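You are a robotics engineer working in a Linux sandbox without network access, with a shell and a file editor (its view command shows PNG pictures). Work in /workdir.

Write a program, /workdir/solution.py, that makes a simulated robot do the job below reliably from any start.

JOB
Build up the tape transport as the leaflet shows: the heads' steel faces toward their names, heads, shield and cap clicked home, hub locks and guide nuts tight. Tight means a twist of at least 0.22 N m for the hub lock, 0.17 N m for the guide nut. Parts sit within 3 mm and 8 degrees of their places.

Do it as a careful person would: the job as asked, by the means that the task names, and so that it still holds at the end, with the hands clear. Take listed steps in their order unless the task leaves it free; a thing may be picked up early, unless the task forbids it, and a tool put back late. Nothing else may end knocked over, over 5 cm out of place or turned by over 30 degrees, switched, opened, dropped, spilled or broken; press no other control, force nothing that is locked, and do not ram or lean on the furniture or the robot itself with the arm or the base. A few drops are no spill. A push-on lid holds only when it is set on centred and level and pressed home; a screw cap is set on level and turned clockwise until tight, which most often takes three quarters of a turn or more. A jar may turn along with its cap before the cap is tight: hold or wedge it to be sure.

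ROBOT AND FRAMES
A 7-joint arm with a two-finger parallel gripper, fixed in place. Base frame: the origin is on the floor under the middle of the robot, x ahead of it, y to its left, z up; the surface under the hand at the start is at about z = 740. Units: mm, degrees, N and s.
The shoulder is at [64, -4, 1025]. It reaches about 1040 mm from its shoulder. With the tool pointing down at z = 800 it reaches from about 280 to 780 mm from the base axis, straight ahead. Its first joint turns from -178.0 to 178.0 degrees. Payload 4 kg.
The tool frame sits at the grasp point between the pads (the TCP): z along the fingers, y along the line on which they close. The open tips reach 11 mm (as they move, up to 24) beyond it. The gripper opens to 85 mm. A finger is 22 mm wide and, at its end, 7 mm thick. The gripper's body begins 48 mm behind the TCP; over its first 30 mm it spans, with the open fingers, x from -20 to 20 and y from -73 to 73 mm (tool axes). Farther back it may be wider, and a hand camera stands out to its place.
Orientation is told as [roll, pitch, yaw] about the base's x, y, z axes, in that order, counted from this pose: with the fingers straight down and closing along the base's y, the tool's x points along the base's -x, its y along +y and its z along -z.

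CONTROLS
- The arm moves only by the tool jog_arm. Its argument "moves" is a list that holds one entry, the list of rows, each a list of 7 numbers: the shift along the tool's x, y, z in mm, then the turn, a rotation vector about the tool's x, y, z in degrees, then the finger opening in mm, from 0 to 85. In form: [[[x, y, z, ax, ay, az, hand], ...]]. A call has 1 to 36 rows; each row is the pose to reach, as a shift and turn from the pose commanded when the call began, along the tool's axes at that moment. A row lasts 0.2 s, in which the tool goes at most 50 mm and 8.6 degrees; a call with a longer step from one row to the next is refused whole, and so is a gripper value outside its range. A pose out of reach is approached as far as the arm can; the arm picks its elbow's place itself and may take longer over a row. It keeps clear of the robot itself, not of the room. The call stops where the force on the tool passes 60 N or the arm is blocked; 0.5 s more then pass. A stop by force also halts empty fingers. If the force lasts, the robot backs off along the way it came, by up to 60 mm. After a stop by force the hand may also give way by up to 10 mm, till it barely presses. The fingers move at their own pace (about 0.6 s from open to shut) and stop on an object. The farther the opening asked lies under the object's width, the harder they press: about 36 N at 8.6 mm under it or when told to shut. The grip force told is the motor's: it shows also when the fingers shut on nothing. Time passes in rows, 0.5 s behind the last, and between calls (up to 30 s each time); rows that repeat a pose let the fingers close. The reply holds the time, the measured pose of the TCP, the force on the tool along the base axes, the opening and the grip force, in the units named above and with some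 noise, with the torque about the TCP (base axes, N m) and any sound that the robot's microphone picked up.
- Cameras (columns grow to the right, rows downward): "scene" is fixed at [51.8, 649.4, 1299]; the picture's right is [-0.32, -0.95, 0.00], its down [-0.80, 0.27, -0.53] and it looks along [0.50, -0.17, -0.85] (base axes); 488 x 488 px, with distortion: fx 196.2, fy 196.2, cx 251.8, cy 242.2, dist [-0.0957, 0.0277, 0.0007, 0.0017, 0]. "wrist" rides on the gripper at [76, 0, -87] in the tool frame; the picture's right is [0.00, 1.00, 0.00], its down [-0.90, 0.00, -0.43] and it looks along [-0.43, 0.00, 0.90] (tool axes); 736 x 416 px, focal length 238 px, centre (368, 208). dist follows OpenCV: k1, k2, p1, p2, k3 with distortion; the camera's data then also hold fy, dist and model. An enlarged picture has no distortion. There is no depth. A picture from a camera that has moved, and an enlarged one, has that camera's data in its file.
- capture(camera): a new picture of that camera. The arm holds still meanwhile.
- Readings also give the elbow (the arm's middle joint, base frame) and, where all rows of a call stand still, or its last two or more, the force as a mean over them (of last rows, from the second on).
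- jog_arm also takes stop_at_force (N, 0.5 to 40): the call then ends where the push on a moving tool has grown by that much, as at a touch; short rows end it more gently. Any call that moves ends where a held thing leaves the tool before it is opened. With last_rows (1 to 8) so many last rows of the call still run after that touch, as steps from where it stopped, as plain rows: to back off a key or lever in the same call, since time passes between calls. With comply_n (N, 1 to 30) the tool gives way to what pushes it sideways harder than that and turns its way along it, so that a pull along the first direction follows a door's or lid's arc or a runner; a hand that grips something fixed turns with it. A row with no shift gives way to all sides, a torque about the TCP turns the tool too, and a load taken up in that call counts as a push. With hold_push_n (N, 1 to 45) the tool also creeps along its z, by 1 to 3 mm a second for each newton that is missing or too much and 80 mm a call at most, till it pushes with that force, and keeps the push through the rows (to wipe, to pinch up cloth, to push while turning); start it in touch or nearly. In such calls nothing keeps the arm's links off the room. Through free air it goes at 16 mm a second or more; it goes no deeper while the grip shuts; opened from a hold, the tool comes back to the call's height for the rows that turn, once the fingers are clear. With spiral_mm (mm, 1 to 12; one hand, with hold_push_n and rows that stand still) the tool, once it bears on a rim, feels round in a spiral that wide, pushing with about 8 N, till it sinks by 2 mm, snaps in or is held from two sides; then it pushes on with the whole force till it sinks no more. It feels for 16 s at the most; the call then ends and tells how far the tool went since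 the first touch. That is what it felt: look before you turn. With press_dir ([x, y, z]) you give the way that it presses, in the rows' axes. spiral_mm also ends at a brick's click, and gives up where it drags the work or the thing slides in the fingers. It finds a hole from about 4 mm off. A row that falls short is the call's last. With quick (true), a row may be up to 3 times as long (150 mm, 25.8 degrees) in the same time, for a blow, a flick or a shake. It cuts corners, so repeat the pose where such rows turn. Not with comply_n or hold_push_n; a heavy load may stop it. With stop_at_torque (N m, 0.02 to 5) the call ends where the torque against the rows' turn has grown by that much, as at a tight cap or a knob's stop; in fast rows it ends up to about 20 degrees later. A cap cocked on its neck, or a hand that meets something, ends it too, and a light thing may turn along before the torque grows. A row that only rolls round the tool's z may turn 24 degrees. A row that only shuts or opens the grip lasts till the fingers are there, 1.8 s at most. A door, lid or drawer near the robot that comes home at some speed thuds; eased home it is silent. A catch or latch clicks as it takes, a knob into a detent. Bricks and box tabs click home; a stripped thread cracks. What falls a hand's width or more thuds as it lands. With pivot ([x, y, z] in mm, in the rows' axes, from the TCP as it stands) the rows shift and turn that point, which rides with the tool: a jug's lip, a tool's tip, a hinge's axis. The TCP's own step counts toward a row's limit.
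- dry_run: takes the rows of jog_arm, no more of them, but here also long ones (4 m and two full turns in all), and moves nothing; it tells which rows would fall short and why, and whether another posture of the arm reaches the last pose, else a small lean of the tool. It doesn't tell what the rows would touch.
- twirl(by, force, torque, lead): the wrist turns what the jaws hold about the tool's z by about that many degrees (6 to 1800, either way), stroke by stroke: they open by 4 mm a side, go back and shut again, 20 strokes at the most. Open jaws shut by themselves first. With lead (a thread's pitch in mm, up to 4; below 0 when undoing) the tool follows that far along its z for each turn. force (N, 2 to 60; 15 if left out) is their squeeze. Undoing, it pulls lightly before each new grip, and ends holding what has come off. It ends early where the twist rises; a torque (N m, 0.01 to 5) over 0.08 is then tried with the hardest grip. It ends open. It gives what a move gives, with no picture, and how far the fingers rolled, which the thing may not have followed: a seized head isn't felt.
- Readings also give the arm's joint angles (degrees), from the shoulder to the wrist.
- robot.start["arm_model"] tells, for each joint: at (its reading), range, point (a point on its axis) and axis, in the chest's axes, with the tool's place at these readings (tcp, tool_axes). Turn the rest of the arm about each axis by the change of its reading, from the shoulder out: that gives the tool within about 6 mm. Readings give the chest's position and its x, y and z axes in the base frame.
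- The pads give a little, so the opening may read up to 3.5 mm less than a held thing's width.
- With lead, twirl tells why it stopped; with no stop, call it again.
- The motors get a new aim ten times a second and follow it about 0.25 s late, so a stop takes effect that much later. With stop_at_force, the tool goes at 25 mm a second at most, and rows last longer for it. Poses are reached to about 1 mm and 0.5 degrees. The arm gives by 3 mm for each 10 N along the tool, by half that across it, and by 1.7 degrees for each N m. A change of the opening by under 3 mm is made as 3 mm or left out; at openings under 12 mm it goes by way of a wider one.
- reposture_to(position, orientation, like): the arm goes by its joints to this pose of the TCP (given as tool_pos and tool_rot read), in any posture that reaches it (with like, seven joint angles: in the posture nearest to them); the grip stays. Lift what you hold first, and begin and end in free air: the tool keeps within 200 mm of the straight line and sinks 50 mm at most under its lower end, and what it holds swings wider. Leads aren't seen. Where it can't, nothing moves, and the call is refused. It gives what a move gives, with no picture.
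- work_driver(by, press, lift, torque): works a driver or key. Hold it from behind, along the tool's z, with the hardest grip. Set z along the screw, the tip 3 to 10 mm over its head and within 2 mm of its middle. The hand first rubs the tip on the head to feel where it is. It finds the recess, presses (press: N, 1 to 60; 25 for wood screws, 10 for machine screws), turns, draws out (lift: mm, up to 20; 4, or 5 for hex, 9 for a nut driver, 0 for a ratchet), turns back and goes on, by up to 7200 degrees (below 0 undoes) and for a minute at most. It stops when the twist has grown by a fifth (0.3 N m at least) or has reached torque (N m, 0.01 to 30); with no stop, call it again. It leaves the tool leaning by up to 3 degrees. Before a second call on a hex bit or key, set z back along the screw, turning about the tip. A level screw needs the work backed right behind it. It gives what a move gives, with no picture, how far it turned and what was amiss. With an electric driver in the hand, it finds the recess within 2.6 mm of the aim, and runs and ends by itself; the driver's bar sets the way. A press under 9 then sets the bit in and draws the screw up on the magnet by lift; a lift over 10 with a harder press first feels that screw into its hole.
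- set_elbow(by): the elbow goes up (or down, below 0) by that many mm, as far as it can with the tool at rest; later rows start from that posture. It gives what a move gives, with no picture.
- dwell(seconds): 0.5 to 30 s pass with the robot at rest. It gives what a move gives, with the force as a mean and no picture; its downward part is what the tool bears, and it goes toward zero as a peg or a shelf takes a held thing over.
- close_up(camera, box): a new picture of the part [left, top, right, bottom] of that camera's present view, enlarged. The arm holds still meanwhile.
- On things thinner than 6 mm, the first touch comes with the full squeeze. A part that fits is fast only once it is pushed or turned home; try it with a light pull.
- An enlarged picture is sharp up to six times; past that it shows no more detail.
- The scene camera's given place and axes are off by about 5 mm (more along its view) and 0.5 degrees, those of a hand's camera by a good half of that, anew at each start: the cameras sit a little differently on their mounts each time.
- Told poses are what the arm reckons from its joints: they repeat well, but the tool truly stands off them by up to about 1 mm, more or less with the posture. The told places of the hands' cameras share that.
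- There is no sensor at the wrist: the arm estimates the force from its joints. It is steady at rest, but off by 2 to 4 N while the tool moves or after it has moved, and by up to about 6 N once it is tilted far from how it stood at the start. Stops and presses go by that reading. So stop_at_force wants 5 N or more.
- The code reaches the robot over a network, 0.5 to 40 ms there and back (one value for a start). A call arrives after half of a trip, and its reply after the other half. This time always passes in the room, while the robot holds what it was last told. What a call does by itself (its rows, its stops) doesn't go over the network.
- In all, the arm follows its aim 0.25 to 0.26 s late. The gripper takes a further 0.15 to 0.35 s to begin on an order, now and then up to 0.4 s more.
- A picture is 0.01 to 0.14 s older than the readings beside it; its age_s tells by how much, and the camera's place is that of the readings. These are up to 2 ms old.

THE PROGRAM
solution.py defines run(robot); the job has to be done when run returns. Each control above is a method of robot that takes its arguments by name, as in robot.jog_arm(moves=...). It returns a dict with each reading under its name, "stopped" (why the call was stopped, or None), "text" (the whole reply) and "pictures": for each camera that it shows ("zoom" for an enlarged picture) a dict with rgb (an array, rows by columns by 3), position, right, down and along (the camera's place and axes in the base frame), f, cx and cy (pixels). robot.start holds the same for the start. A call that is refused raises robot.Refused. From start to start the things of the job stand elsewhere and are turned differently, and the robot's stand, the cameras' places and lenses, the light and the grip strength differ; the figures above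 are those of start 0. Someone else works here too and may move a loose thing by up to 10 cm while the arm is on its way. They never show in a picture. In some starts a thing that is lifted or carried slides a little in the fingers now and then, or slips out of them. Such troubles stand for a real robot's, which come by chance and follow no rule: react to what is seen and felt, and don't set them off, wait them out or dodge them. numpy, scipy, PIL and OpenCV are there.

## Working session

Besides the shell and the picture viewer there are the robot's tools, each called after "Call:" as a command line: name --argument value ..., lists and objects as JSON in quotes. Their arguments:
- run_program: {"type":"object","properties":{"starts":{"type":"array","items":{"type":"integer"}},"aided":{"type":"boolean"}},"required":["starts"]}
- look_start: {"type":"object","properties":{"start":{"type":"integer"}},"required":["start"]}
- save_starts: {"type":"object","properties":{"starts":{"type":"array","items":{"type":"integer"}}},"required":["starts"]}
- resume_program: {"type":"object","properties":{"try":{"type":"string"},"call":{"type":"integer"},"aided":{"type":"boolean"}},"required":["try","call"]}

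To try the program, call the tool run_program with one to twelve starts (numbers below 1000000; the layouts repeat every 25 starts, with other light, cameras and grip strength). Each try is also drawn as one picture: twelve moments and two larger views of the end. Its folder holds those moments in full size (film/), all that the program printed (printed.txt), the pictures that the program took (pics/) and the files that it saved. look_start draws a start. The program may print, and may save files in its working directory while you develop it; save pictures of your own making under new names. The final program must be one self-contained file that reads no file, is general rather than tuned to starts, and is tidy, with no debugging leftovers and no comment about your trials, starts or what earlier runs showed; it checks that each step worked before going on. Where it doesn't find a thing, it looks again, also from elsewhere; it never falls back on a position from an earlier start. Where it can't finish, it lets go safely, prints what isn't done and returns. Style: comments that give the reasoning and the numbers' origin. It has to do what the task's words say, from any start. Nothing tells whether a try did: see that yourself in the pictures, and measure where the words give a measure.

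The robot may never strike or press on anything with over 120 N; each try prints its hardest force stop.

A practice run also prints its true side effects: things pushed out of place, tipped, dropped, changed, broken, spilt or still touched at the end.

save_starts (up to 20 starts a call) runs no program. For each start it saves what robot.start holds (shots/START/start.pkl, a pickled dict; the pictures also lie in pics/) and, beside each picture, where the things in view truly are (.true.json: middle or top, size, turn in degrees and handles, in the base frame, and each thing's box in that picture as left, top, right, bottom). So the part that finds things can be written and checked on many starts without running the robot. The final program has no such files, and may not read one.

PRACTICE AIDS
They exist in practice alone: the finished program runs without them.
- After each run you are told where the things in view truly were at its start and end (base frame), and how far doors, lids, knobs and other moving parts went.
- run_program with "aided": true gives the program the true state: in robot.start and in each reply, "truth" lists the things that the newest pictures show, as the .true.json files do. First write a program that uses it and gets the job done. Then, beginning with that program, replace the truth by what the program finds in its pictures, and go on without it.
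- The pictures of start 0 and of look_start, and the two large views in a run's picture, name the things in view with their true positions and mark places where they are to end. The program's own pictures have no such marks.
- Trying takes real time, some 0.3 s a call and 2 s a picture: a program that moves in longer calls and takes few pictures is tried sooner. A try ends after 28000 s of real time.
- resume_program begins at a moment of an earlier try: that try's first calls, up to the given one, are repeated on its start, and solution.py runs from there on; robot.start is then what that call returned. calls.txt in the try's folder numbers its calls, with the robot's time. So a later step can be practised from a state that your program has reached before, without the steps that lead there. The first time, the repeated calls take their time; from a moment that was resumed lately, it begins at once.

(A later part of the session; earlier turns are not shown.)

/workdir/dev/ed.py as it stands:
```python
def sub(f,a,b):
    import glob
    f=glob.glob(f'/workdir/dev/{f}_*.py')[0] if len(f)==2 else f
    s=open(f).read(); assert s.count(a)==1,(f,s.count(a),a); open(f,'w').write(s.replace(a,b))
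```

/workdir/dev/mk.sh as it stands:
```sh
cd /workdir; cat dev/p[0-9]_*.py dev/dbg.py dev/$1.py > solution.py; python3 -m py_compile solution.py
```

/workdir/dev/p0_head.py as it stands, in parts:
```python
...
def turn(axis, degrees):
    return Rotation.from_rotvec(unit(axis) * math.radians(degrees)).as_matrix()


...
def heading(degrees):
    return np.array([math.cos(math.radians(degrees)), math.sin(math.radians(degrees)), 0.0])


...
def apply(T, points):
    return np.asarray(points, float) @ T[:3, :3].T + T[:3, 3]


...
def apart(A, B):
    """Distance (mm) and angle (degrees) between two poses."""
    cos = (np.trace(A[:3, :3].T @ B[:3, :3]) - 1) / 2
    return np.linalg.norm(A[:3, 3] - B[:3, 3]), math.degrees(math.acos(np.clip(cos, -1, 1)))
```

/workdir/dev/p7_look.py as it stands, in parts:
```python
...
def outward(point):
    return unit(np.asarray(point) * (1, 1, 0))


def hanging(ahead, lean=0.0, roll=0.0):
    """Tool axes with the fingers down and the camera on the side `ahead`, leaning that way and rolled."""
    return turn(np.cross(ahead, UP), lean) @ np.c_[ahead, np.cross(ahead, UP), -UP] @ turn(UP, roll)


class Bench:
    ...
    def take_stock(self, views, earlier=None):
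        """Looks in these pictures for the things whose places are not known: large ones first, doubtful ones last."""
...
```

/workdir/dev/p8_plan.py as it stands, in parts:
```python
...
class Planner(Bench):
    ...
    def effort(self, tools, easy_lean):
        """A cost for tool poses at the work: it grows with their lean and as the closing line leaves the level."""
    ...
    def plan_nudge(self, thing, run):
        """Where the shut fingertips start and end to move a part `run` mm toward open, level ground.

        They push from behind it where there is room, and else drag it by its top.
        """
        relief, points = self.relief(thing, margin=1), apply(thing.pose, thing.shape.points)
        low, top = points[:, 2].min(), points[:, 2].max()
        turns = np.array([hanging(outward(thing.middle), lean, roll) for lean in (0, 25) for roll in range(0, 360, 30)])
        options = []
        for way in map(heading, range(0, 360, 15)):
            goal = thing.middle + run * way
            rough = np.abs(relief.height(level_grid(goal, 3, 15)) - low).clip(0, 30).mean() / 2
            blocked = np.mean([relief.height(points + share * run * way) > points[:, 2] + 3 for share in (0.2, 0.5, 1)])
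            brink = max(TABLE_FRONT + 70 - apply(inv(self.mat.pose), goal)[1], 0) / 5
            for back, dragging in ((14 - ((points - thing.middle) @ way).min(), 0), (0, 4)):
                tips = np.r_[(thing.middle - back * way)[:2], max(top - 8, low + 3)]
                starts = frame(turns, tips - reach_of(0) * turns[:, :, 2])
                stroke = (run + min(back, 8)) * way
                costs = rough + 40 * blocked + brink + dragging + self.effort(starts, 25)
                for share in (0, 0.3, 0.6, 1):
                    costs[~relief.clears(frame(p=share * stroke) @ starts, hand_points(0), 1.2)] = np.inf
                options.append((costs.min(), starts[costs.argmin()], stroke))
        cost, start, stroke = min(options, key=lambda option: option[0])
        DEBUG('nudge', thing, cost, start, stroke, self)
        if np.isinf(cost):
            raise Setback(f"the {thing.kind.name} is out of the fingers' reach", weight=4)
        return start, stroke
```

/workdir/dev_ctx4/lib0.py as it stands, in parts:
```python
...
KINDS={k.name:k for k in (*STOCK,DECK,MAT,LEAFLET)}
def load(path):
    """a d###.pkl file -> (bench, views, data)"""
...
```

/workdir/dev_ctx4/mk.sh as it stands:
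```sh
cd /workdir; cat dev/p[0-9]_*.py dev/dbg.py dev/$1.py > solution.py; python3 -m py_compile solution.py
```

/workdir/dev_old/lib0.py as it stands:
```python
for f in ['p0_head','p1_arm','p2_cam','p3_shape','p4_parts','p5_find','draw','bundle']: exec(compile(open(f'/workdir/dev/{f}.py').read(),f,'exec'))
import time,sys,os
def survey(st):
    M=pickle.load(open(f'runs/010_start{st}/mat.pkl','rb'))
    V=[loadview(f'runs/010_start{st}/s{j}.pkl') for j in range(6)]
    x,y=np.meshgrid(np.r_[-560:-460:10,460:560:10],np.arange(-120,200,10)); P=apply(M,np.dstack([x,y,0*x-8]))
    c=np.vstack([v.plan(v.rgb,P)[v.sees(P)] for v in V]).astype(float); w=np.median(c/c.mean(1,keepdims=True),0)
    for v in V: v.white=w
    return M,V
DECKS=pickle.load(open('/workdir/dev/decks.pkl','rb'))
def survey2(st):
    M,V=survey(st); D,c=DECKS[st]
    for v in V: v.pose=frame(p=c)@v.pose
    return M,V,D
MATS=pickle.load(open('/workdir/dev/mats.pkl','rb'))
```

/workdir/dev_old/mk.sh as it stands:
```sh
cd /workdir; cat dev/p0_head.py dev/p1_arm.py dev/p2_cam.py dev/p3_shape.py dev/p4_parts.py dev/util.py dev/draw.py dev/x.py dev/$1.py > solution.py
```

```bash
cd /workdir; cat dev/p7_look.py; cat /tmp/t5.py; cat dev/e13.py dev/e14.py dev/e9.py dev/lib0.py
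```

```text
# What is known before a fit, as spreads along and about three axes (mm, radians). They are set about ten
# times tighter than the true doubt, as the many points of one edge don't err independently.
LEVEL = (30, 30, 0.01, 1e-5, 1e-5, 0.1)                # the mat: anywhere, but flat on the table
RESTING = (3, 3, 0.02, 0.002, 0.002, 0.05)             # on the ground: free to slide and turn there
STANDING = (0.3, 0.3, 0.03, 0.0002, 0.0002, 0.002)     # the deck or the rack, since it was last measured
SEATED = (0.3, 0.3, 1, 0.02, 0.02, 0.02)               # on a post: free to slide along it
GRIPPED = (1, 0.1, 0.02, 0.001, 0.01, 0.002)           # between the pads, in the tool's axes
SLID = (3, 0.1, 0.5, 0.001, 0.05, 0.002)               # the same, once it has slid there


def outward(point):
    return unit(np.asarray(point) * (1, 1, 0))


def hanging(ahead, lean=0.0, roll=0.0):
    """Tool axes with the fingers down and the camera on the side `ahead`, leaning that way and rolled."""
    return turn(np.cross(ahead, UP), lean) @ np.c_[ahead, np.cross(ahead, UP), -UP] @ turn(UP, roll)


class Bench:
    """The arm, its camera and what is known of the things on the table."""

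    def __init__(self, robot):
        self.robot, self.arm = robot, Arm(robot)
        self.lens = View(robot.start["pictures"]["wrist"])
        self.camera = inv(self.arm.pose) @ self.lens.told          # its told place in the tool frame
        self.mount, self.white = np.eye(4), np.ones(3)
        self.things = []
        self.held = self.hold = None                               # the thing in the hand, and its pose there
        self.deck = self.mat = self.leaflet = None
        self.vantage = self.first_views = None                     # from where the first overview was taken, and its pictures
        self.mistaken = []                                         # finds that a close look did not bear out
        self.dropped = set()                                       # kinds that may have fallen onto the deck
        self.asides = itertools.cycle((0, -40, 40))                # angles of joint 1 at which the arm may wait
        self.taken = None                                          # a spot on the mat that proved not to be free
        self.snags = []                                            # tool poses with which a part could not be taken

    def relief(self, without=None, margin=2):
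        return Relief([thing for thing in self.things if thing is not without and thing is not self.held], margin)

    def covers(self, without=None):
        return [(thing.shape, thing.pose) for thing in self.things
                if thing not in (without, self.held, self.mat)]

    def outline(self, opening):
        """Points on the hand at this opening, or on the hand and what it holds."""
        if self.held:
            return np.vstack([apply(self.hold, self.held.shape.points[::4]), hand_points(round(self.arm.width))])
        return hand_points(round(opening))

    def inboard(self, poses):
        """A way for a carried part that swings no nearer to the table's front edge than it has to."""
        y = apply(inv(self.mat.pose), poses[:, :3, 3])[:, 1]
        return frame(p=np.outer((min(y[0], y[-1], TABLE_FRONT + 100) - y).clip(0), self.mat.pose[:3, 1])) @ poses

    def travel(self, T, opening=None, least_rise=0.0):
        """Goes to a pose by the lowest way that keeps the hand and what it holds clear of everything."""
        arm = self.arm
        opening = arm.opening if opening is None else min(opening, 85.0)
        points, relief = self.outline(max(arm.width, opening)), self.relief(margin=10)
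        for attempt in range(3):                   # rows that fell short may have done so only on the way
            if attempt == 2 or arm.tangled():
                arm.untangle()
            for rise, drop in sorted(itertools.product((0, 30, 70, 120, 200), repeat=2), key=sum):
                up, over, down = arm.route(T, max(rise, least_rise), drop)
                over = self.inboard(over) if self.held and attempt == 0 else over
                if relief.clears(over[np.r_[:len(over):6, -1]], points, 14).all():
                    break
            if arm.follow(paced([*up, *over, *down]) + [T, T], opening):
                DEBUG('joints', arm)
                return arm.lift_elbow()
            if arm.reply["stopped"] and "robot's body" not in arm.reply["stopped"]:
                reason = f"the {self.held.kind.name} slipped out" if "left the tool" in arm.reply["stopped"] else "the hand was stopped"
                raise Setback(reason, arm.pose[:3, 3])
        arm.kin.barred.append(arm.kin.wrist(T))
        raise Setback("a pose was out of reach")

    def picture(self, point=None, half=None):
        """A picture from the wrist: the whole view, or enlarged to `half` mm to each side of a point."""
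        if point is None:
            shot = self.robot.capture(camera="wrist")["pictures"]["wrist"]
        else:
            local = apply(inv(self.arm.pose @ self.camera @ self.mount), point)
            size = np.array(self.lens.rgb.shape[1::-1])
            side = size / size[0] * np.clip(half * self.lens.f / max(local[2], 1), size[0] / 12, size[0] / 2)
            middle = np.clip(local[:2] / max(local[2], 1) * self.lens.f + self.lens.centre, side, size - side)
            box = [round(v) for v in (*(middle - side), *(middle + side))]
            shot = self.robot.close_up(camera="wrist", box=box)["pictures"]["zoom"]
        view = View(shot, self.mount, self.white)
        # The camera's told place strays from the tool's by half a millimetre with the posture, and
        # moves go by the tool's. The picture's axes are told more finely, though.
        self.arm.pose = frame(view.told[:3, :3] @ self.camera[:3, :3].T, self.arm.pose[:3, 3])
        view.told = self.arm.pose @ self.camera
        view.pose = view.told @ self.mount
        view.covers = [(hand_shape(round(self.arm.width)), self.arm.pose)]
        if self.held:
            view.covers.append((self.held.shape, self.arm.pose @ self.hold))
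        return view

    def stance(self, R, point, distance):
        """The tool pose with axes R that has a point straight ahead of the camera."""
        return frame(R, point - R @ apply(self.camera, distance * UP))

    def overview(self, mat):
        """Pictures of the whole work area from 42 cm above it, at twice the camera's plain scale."""
        views = []
        for x, y, lean in ((-340, -70, 8), (-340, 60, 21), (0, 60, 21), (0, -70, 8), (360, -70, 8), (360, 60, 21)):
            R = hanging(mat[:3, 1], lean)
            tools = frame(R, apply(mat, [(share * x, y, 420) for share in (1, 0.85, 0.6)]) - R @ self.camera[:3, 3])
            self.travel(tools[np.argmin(self.arm.kin.strain(tools) + (0, 0.5, 3))], 85)
            ahead = self.arm.pose @ self.camera
            views.append(self.picture(apply(ahead, (0.1 * x, -120, 420)), 325))
            if (x, y) == (0, 60):
                wide = self.picture()
        return views, wide

    def survey(self):
        """Finds the fixed things, and with the deck as a target, how the camera sits on the hand."""
        if self.arm.reply is not self.robot.start:       # looking again: the arm goes out of the scene camera's way
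            self.travel(self.arm.kin.poses(np.array([[next(self.asides), 15, 0, 85, 0, 80, 0]]))[0])
        score, mat = find_mat(View(self.robot.capture(camera="scene")["pictures"]["scene"]))
        if score < 0.25:                                 # about 0.6 with the mat in plain view
            raise Setback("the mat was not found")
        views, wide = self.overview(mat)
        table = apply(mat, [(x, y, TABLE_TOP - MAT_TOP) for x in (*range(-560, -460, 10), *range(460, 560, 10))
                            for y in range(-120, 200, 10)]).reshape(20, -1, 3)
        greys = np.vstack([view.plan(view.rgb, table)[view.sees(table)] for view in views]) + 1.0
        self.white = np.median(greys / greys.mean(1, keepdims=True), 0)
        for view in views:
            view.white = self.white
        score, deck = identify(DECK, views, mat[:3, 3], 120)[0]
        if score < 0.3:
            raise Setback("the deck was not found")
        self.deck, self.mat = Thing(DECK, deck), Thing(MAT, mat)
        self.leaflet = Thing(LEAFLET, find_leaflet([wide], mat, [(DECK.shape, deck)]))
        self.things = [self.mat, self.deck, self.leaflet]
        close = []
        for lean, roll, distance in ((0, 140, 300), (25, 60, 220), (-12, 0, 240), (25, -60, 220), (0, -140, 300), (0, -70, 200)):
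            tools = np.array([self.stance(hanging(outward(deck[:3, 3]), lean + more, roll), deck[:3, 3], distance)
                              for more in (0, 10, -10, 20, -20)])
            self.travel(tools[np.argmin(self.arm.kin.strain(tools) + (0, 0.3, 0.3, 0.8, 0.8))])
            close.append(self.picture(deck[:3, 3], 200))
        deck, mount = fit_mount(DECK.shape, deck, views + close, self.mount, (8, 6, 4, 3, 2, 1.2))
        height = DECK_TOP - (MAT_TOP - TABLE_TOP) / 2 * (angle(deck[:3, 2], UP) > 0.7)      # tilted: two feet off the mat
        self.deck.pose, self.mount = fit_mount(DECK.shape, deck, views + close, mount, (1.2, 0.8, 0.5), height)
        for view in views:
            view.pose = view.told @ self.mount
        # The scene picture leaves the mat up to 25 mm off, and other things' edges run beside its own.
        mats = [fit_pose(MAT.shape, mat @ shift(x, y), views, (14, 9, 5, 3, 1.5), self.covers(), (mat, mat, LEVEL))
                for x, y in itertools.product(range(-24, 25, 12), repeat=2)]
        self.mat.pose = max(mats, key=lambda pose: edge_support(MAT.shape, pose, views, self.covers(), slack=1.5))
        DEBUG('survey', self, views, close, wide)
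        if edge_support(DECK.shape, self.deck.pose, close) < 0.4:
            raise Setback("the pictures of the deck did not agree")
        self.vantage, self.first_views = mat, views
        self.take_stock(views)

    def ground(self, points):
        """The points, set down on the deck, the mat or the table."""
        z = np.full(points.shape[:-1], TABLE_TOP)
        for thing in (self.mat, self.deck):
            for box in thing.shape.boxes:
                local = apply(inv(thing.pose), np.concatenate([points[..., :2], z[..., None]], -1))
                inside = ((local[..., :2] > box[[0, 2]]) & (local[..., :2] < box[[1, 3]])).all(-1)
                z = z + inside * np.maximum(box[5] - local[..., 2], 0)
        return np.concatenate([points[..., :2], z[..., None]], -1)

    def footings(self, kind, point, without=None):
        """Where a part may rest near a point: on the ground, or if it fell, at any height of what stands round there."""
        if kind not in self.dropped:
            return [self.ground(point)]
        heights = self.relief(without).height(level_grid(point, 3, 7))
        return [np.r_[point[:2], z] for z in np.arange(heights.min(), heights.max() + 6, 12)]

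    def rested(self, shape, pose, doubt=4):
        """A pose freed of the errors in lean (degrees) and height (mm) that the pictures leave."""
        flat = unit(np.where(np.abs(pose[2, :3]) < math.radians(doubt), 0, pose[2, :3]))
        R = swing(pose[:3, :3] @ flat, UP) @ pose[:3, :3]
        pose = frame(R, apply(pose, shape.middle) - R @ shape.middle)
        points = apply(pose, shape.points)
        gap = (points[:, 2] - self.ground(points)[:, 2]).min() - 0.2
        return shift(z=-gap) @ pose if gap < doubt else pose

    def plausible(self, thing):
        """Whether a find is on the table, shares no room with a known thing or a post's foot, and was not ruled out."""
        posts = np.c_[DECK.shape.rounds[:, :2], DECK.shape.rounds[:, 3] + 3]
        return (apply(inv(self.mat.pose), thing.middle)[1] > TABLE_FRONT
                and thing.shape.distance(apply(inv(thing.pose) @ self.deck.pose, posts)).min() > -2
                and not any(thing.overlaps(other) for other in self.things if other not in (self.mat, self.held))
                and not any(other.kind is thing.kind and np.linalg.norm(other.middle - thing.middle) < 15
                            and thing.score < 1.2 * other.score for other in self.mistaken))

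    def lacking(self, kind):
        return STOCK[kind] - sum(thing.kind is kind for thing in self.things)

    def take_stock(self, views, earlier=None):
        """Looks in these pictures for the things whose places are not known: large ones first, doubtful ones last."""
        grid = self.ground(apply(self.mat.pose, level_grid((10, 50, 0), Chart.CELL, 290, 126))) + 8 * UP
        on_deck, doubtful = grid[..., 2] > MAT_TOP + 20, []
        charts = [(Chart(views, grid, ~on_deck, 1.0), STOCK)]
        if earlier:                # high enough to pass over the rack and the shield
            charts.insert(0, (ChangeChart(views, earlier, grid + 6 * UP, 1.4), STOCK))
        elif self.dropped:         # on the deck or its posts, where sockets and printing look much like parts
            charts += [(Chart(views, grid + rise * UP, on_deck, 0.8), self.dropped) for rise in (0, 34)]
        for chart, kinds in charts:
            for kind in filter(self.lacking, kinds):
                for spot in chart.spots(kind, self.lacking(kind) + 5, self.covers()):
                    finds = [Thing(kind, self.rested(kind.shape, pose), score * chart.trust)
                             for footing in self.footings(kind, spot)
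                             for score, pose in identify(kind, views, footing, max(12, kind.shape.size / 2), self.covers())]
                    thing = max(filter(self.plausible, finds), key=lambda thing: thing.score, default=None)
                    DEBUG('cand', kind, thing, chart, spot)
                    if thing:
                        thing.doubtful = thing.score < kind.sure or chart.trust < 1
                        (doubtful if thing.doubtful else self.things).append(thing)
                    if not self.lacking(kind):
                        break
        for thing in sorted(doubtful, key=lambda thing: thing.kind.sure - thing.score):
            if thing.score > 0.5 * thing.kind.sure and self.lacking(thing.kind) and self.plausible(thing):
                self.things.append(thing)


exec(open('/workdir/dev/lib0.py').read())
def DEBUG(tag,*a):
    if tag=='nudge': print('  cost',round(a[1],1),'tips',apply(a[2],reach_of(0)*UP)-a[0].middle,'stroke',a[3],'lean',lean_of(a[2]))
ims=[]
for f,k in (('051_start26/d053',7),('051_start28/d100',9),('051_start41/d078',6),('051_start33/d156',19)):
    b,V,D=load(f'/workdir/runs/{f}_inspect.pkl'); t=near(b,D); t.pose=D['pose']
    t0=time.time(); print(f,t.kind.name,b.plan(t,STEPS[k]),round(time.time()-t0)); t0=time.time()
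    start,stroke=b.plan_nudge(t,35); print('  ',round(time.time()-t0,1))
    for v in V[-2:]:
        im=v.rgb[:,:,::-1].copy()
        for T,c in ((start,(0,255,255)),(frame(p=stroke)@start,(255,255,0))):
            q=v.project(apply(T,[(x,y,reach_of(0)) for x,y in ((-11,-7.5),(11,-7.5),(11,7.5),(-11,7.5))])); cv2.polylines(im,[q.astype(np.int32)],True,c,2)
        ims.append(cv2.resize(im,(368,208),interpolation=cv2.INTER_AREA))
cv2.imwrite('/tmp/a.png',np.vstack([np.hstack(ims[:4]),np.hstack(ims[4:])]))
real_run=run; real_fit=Fitter.fit
def quick_fit(self,seat):
    if not seat.torque: return real_fit(self,seat)
    thing=next((t for t in self.things if t.seat is seat),None) or self.bring(seat); self.height_on(thing,seat)
Fitter.fit=quick_fit
RNG=[None]; real_pick=Fitter.pick; real_follow=Arm.follow; ARMED=[None]
def pick(self,*a):
    real_pick(self,*a); ARMED[0]=self if RNG[0].random()<0.3 else None
def follow(self,path,opening=None,**o):
    b=ARMED[0]
    if b is None or not b.held or len(path)<8 or o: return real_follow(self,path,opening,**o)
    ARMED[0]=None; n=min(len(path),36); k=int(RNG[0].integers(1,n-3)); P=np.array(path[:min(n,k+4)]); steps=inv(self.aim)@P
    rows=np.c_[steps[:,:3,3],Rotation.from_matrix(steps[:,:3,:3]).as_rotvec(degrees=True),np.where(np.arange(len(P))<k,self.opening,b.thickness+8)]
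    self.note(self.robot.jog_arm(moves=[rows.tolist()]),P[-1]); heard=extra(self.reply); real_follow(self,[self.aim]); log('  TESTDROP',b.held.kind.name,k,n,P[min(k+2,len(P)-1),:3,3],heard)
    self.reply['stopped']='the held thing left the tool'; return False
Fitter.pick=pick; Arm.follow=follow
def run(robot):
    RNG[0]=np.random.default_rng(int(abs(robot.start['pictures']['wrist']['rgb'].astype(int).sum())))
    pickle.dump(robot.start,open('start.pkl','wb')); real_run(Counted(robot))
real_run=run; real_fit=Fitter.fit
def quick_fit(self,seat):
    if not seat.torque: return real_fit(self,seat)
    thing=next((t for t in self.things if t.seat is seat),None) or self.bring(seat); self.height_on(thing,seat)
Fitter.fit=quick_fit
RNG=[None]; real_pick=Fitter.pick; real_follow=Arm.follow; ARMED=[None]
def pick(self,*a):
    real_pick(self,*a); ARMED[0]=self if RNG[0].random()<0.6 else None
def follow(self,path,opening=None,**o):
    b=ARMED[0]
    if b is None or not b.held or len(path)<8 or o: return real_follow(self,path,opening,**o)
    ARMED[0]=None; n=min(len(path),36); k=int(RNG[0].integers(1,n-3)); P=np.array(path[:min(n,k+4)]); steps=inv(self.aim)@P
    rows=np.c_[steps[:,:3,3],Rotation.from_matrix(steps[:,:3,:3]).as_rotvec(degrees=True),np.where(np.arange(len(P))<k,self.opening,b.thickness+8)]
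    self.note(self.robot.jog_arm(moves=[rows.tolist()]),P[-1]); heard=extra(self.reply); real_follow(self,[self.aim]); log('  TESTDROP',b.held.kind.name,k,n,P[min(k+2,len(P)-1),:3,3],heard)
    self.reply['stopped']='the held thing left the tool'; return False
Fitter.pick=pick; Arm.follow=follow
def run(robot):
    RNG[0]=np.random.default_rng(int(abs(robot.start['pictures']['wrist']['rgb'].astype(int).sum())))
    pickle.dump(robot.start,open('start.pkl','wb')); real_run(Counted(robot))
del STEPS[2:]
real_run=run
def run(robot):
    pickle.dump(robot.start,open('start.pkl','wb')); real_run(Counted(robot))
import glob,time,sys,os,pickle,json
for f in sorted(glob.glob('/workdir/dev/p[0-9]_*.py'))+['/workdir/dev/draw.py']: exec(compile(open(f).read(),f,'exec'))
np.set_printoptions(precision=2,suppress=True,linewidth=200)
def vec(T): return np.r_[T[:3,3],Rotation.from_matrix(T[:3,:3]).as_rotvec(degrees=True)]
def DEBUG(*a): pass
def unpack(d,mount,white,w=85):
    v=View(d,mount,white); v.covers=[(hand_shape(d.get('w',w)),d['hand'])]; return v
def bench(st):
    S=pickle.load(open(glob.glob(f'/workdir/runs/02[01]_start{st}/survey.pkl')[0],'rb'))
    class R: start=pickle.load(open(f'/workdir/shots/{st}/start.pkl','rb'))
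    b=Bench(R); b.mount,b.white=S['mount'],S['white']
    b.deck,b.mat,b.leaflet=Thing(DECK,S['deck']),Thing(MAT,S['mat']),Thing(LEAFLET,S['leaflet']); b.things=[b.mat,b.deck,b.leaflet]
    return b,[unpack(d,b.mount,b.white) for d in S['views']],[unpack(d,b.mount,b.white) for d in S['close']]
def truth(st): return json.load(open(f'/workdir/shots/{st}/pics/000_scene.true.json'))['things']
def crop(V,t,half=45,n=130,cov=()):
    v=max(V,key=lambda v:v.sees(level_grid(t.middle,15,1),cov).sum()+0.1*unit(v.pose[:3,3]-t.middle)[2])
    c=v.project(t.middle); r=max(half,t.shape.size*1.1)*0.6*v.f/np.linalg.norm(v.pose[:3,3]-t.middle); k=n/2/r
    im=draw(v,[(t.shape,t.pose)],k); im=cv2.getRectSubPix(im,(n,n),tuple(map(float,(c+.5)*k)))
    cv2.putText(im,f'{t.kind.name[:8]} {t.score:.2f}',(2,12),0,0.42,(0,255,255),1); return im
KINDS={k.name:k for k in (*STOCK,DECK,MAT,LEAFLET)}
def load(path):
    """a d###.pkl file -> (bench, views, data)"""
    D=pickle.load(open(path,'rb')); S=D['state']; folder=os.path.dirname(path)
    class R: start=pickle.load(open(folder+'/start.pkl','rb'))
    b=Fitter(R); b.mount,b.white=S['mount'],S['white']
    for name,pose,score,seat in S['things']:
        t=Thing(KINDS[name],pose,score); t.seat=None if seat is None else STEPS[seat]; b.things.append(t)
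    b.mat,b.deck,b.leaflet=b.things[:3]
    if S['held'] is not None: b.held,b.hold=b.things[S['held']],S['hold']
    V=[]
    for d in D['views']:
        v=View(dict(d,rgb=cv2.imdecode(d['rgb'],1)),b.mount,b.white); v.covers=[(hand_shape(round(d['w'])),d['hand'])]; V.append(v)
    b.arm.pose=b.arm.aim=D['views'][-1]['hand']; b.arm.width=D['views'][-1]['w']
    return b,V,D
def near(b,D): return min((t for t in b.things if t.kind.name==D['kind']),key=lambda t:np.linalg.norm(t.pose[:3,3]-D['pose'][:3,3]))
def zoom(v,p,half,n=400,items=(),cov=()):
    c=v.project(p); r=half*v.f/np.linalg.norm(v.pose[:3,3]-p); k=n/2/r
    return cv2.getRectSubPix(draw(v,items,k,cov),(n,n),tuple(map(float,(c+.5)*k)))
```

```bash
cd /workdir; cat > /tmp/e.py <<'EOF'
exec(open('dev/ed.py').read())
sub('p8',"""        turns = np.array([hanging(outward(thing.middle), lean, roll) for lean in (0, 25) for roll in range(0, 360, 30)])
""","""        leans = [np.eye(3)] + [turn(heading(axis), 22) for axis in range(0, 360, 60)]
        turns = np.array([lean @ hanging(X, 0, roll) for lean in leans for roll in range(0, 360, 30)])
""")
sub('p8',"""            for back, dragging in ((14 - ((points - thing.middle) @ way).min(), 0), (0, 4)):
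""","""            lengthwise = np.ptp(points @ way) / 4          # pushed across, a part that stands on edge also tips over
            for back, dragging in ((14 - ((points - thing.middle) @ way).min(), 0), (0, 4)):
""")
sub('p8',"costs = rough + 40 * blocked + brink + dragging + self.effort(starts, 25)","costs = rough + 40 * blocked + brink + lengthwise + dragging + self.effort(starts, 25)")
EOF
python3 /tmp/e.py; python3 /tmp/t5.py
```

```text
051_start26/d053 record head None 8
  cost 11.9 tips [-28.18  -7.55   1.7 ] stroke [41.53 11.13  0.  ] lean 21.999999999999996
   0.8
051_start28/d100 shield None 1
  cost 13.9 tips [ 0.    0.   14.83] stroke [ 24.75 -24.75   0.  ] lean 0.0
   1.3
051_start41/d078 erase head None 7
  cost 10.8 tips [-27.96 -16.14   9.62] stroke [37.24 21.5   0.  ] lean 0.0
   1.4
051_start33/d156 cap None 4
  cost 12.5 tips [ 22.12 -12.77   3.88] stroke [-37.24  21.5    0.  ] lean 21.999999999999996
   0.9
```

View /tmp/a.png

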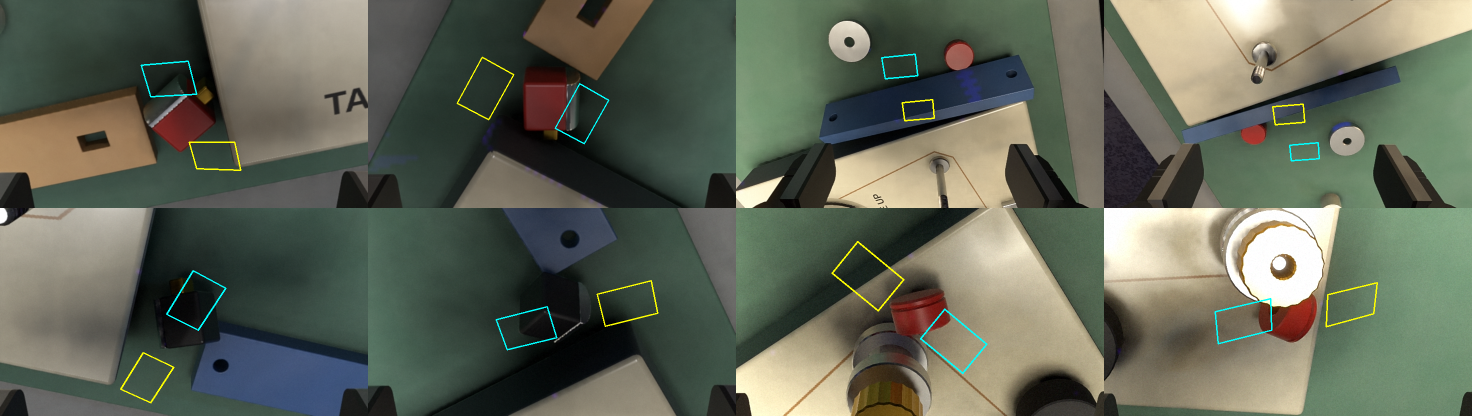

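```bash
cd /workdir; cat > /tmp/t6.py <<'EOF'
exec(open('/workdir/dev/lib0.py').read())
import multiprocessing as mp
cv2.setNumThreads(1)
def one(folder):
    fs=sorted(glob.glob(folder+'/d*.pkl'))
    b,V,D=load([f for f in fs if 'survey' in f][0])
    ref=None
    for f in fs:
        if 'inspect' in f: ref=pickle.load(open(f,'rb'))['state']['things']; break
    t0=time.time(); b.things=b.things[:3]; b.take_stock(V[:6]); dt=time.time()-t0
    out=[]
    for name,pose,score,seat in ref[3:]:
        k=KINDS[name]; m=apply(pose,k.shape.middle)
        c=[t for t in b.things if t.kind is k]
        t=min(c,key=lambda t:np.linalg.norm(t.middle-m),default=None)
        if t is None: out.append(f'{name} MISSING'); continue
        d=np.linalg.norm(t.middle-m); a=min(apart(t.pose@U,pose)[1] for U in k.alike)
        if d>4 or (a>25 and not k.round) or (k.round and abs(abs(t.pose[2,2])-abs(pose[2,2]))>0.3): out.append(f'{name} d{d:.0f} a{a:.0f} s{t.score:.2f}/{score:.2f}')
    return folder[-12:],len(b.things),len(ref),round(dt),out
if __name__=='__main__':
    fl=sorted(glob.glob('/workdir/runs/045_*')+glob.glob('/workdir/runs/051_*'))
    with mp.Pool(4) as p:
        for r in p.imap(one,fl): print(*r,flush=True)
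EOF
nproc; OMP_NUM_THREADS=1 OPENBLAS_NUM_THREADS=1 timeout 560 python3 /tmp/t6.py; sh dev/mk.sh e14
```

```text
2
/045_start14 24 24 26 []
/045_start18 24 24 49 ['shield d6 a21 s0.55/0.78']
/045_start29 24 24 40 []
/045_start30 24 24 37 []
/045_start31 24 24 26 []
/045_start32 24 24 37 []
/045_start33 24 24 25 []
/045_start34 24 24 28 []
/045_start35 24 24 30 []
/045_start36 24 24 26 []
/045_start37 24 24 28 []
/045_start38 24 24 35 []
/051_start25 24 24 25 []
/051_start26 24 24 37 []
/051_start27 24 24 40 []
/051_start28 24 24 37 []
/051_start30 24 24 37 []
/051_start33 24 24 29 []
/051_start39 24 24 48 []
/051_start40 24 24 39 []
/051_start41 24 24 51 []
/051_start42 24 24 35 []
/051_start43 24 24 32 ['shield d25 a19 s0.50/0.61']
/051_start44 24 24 25 []
```

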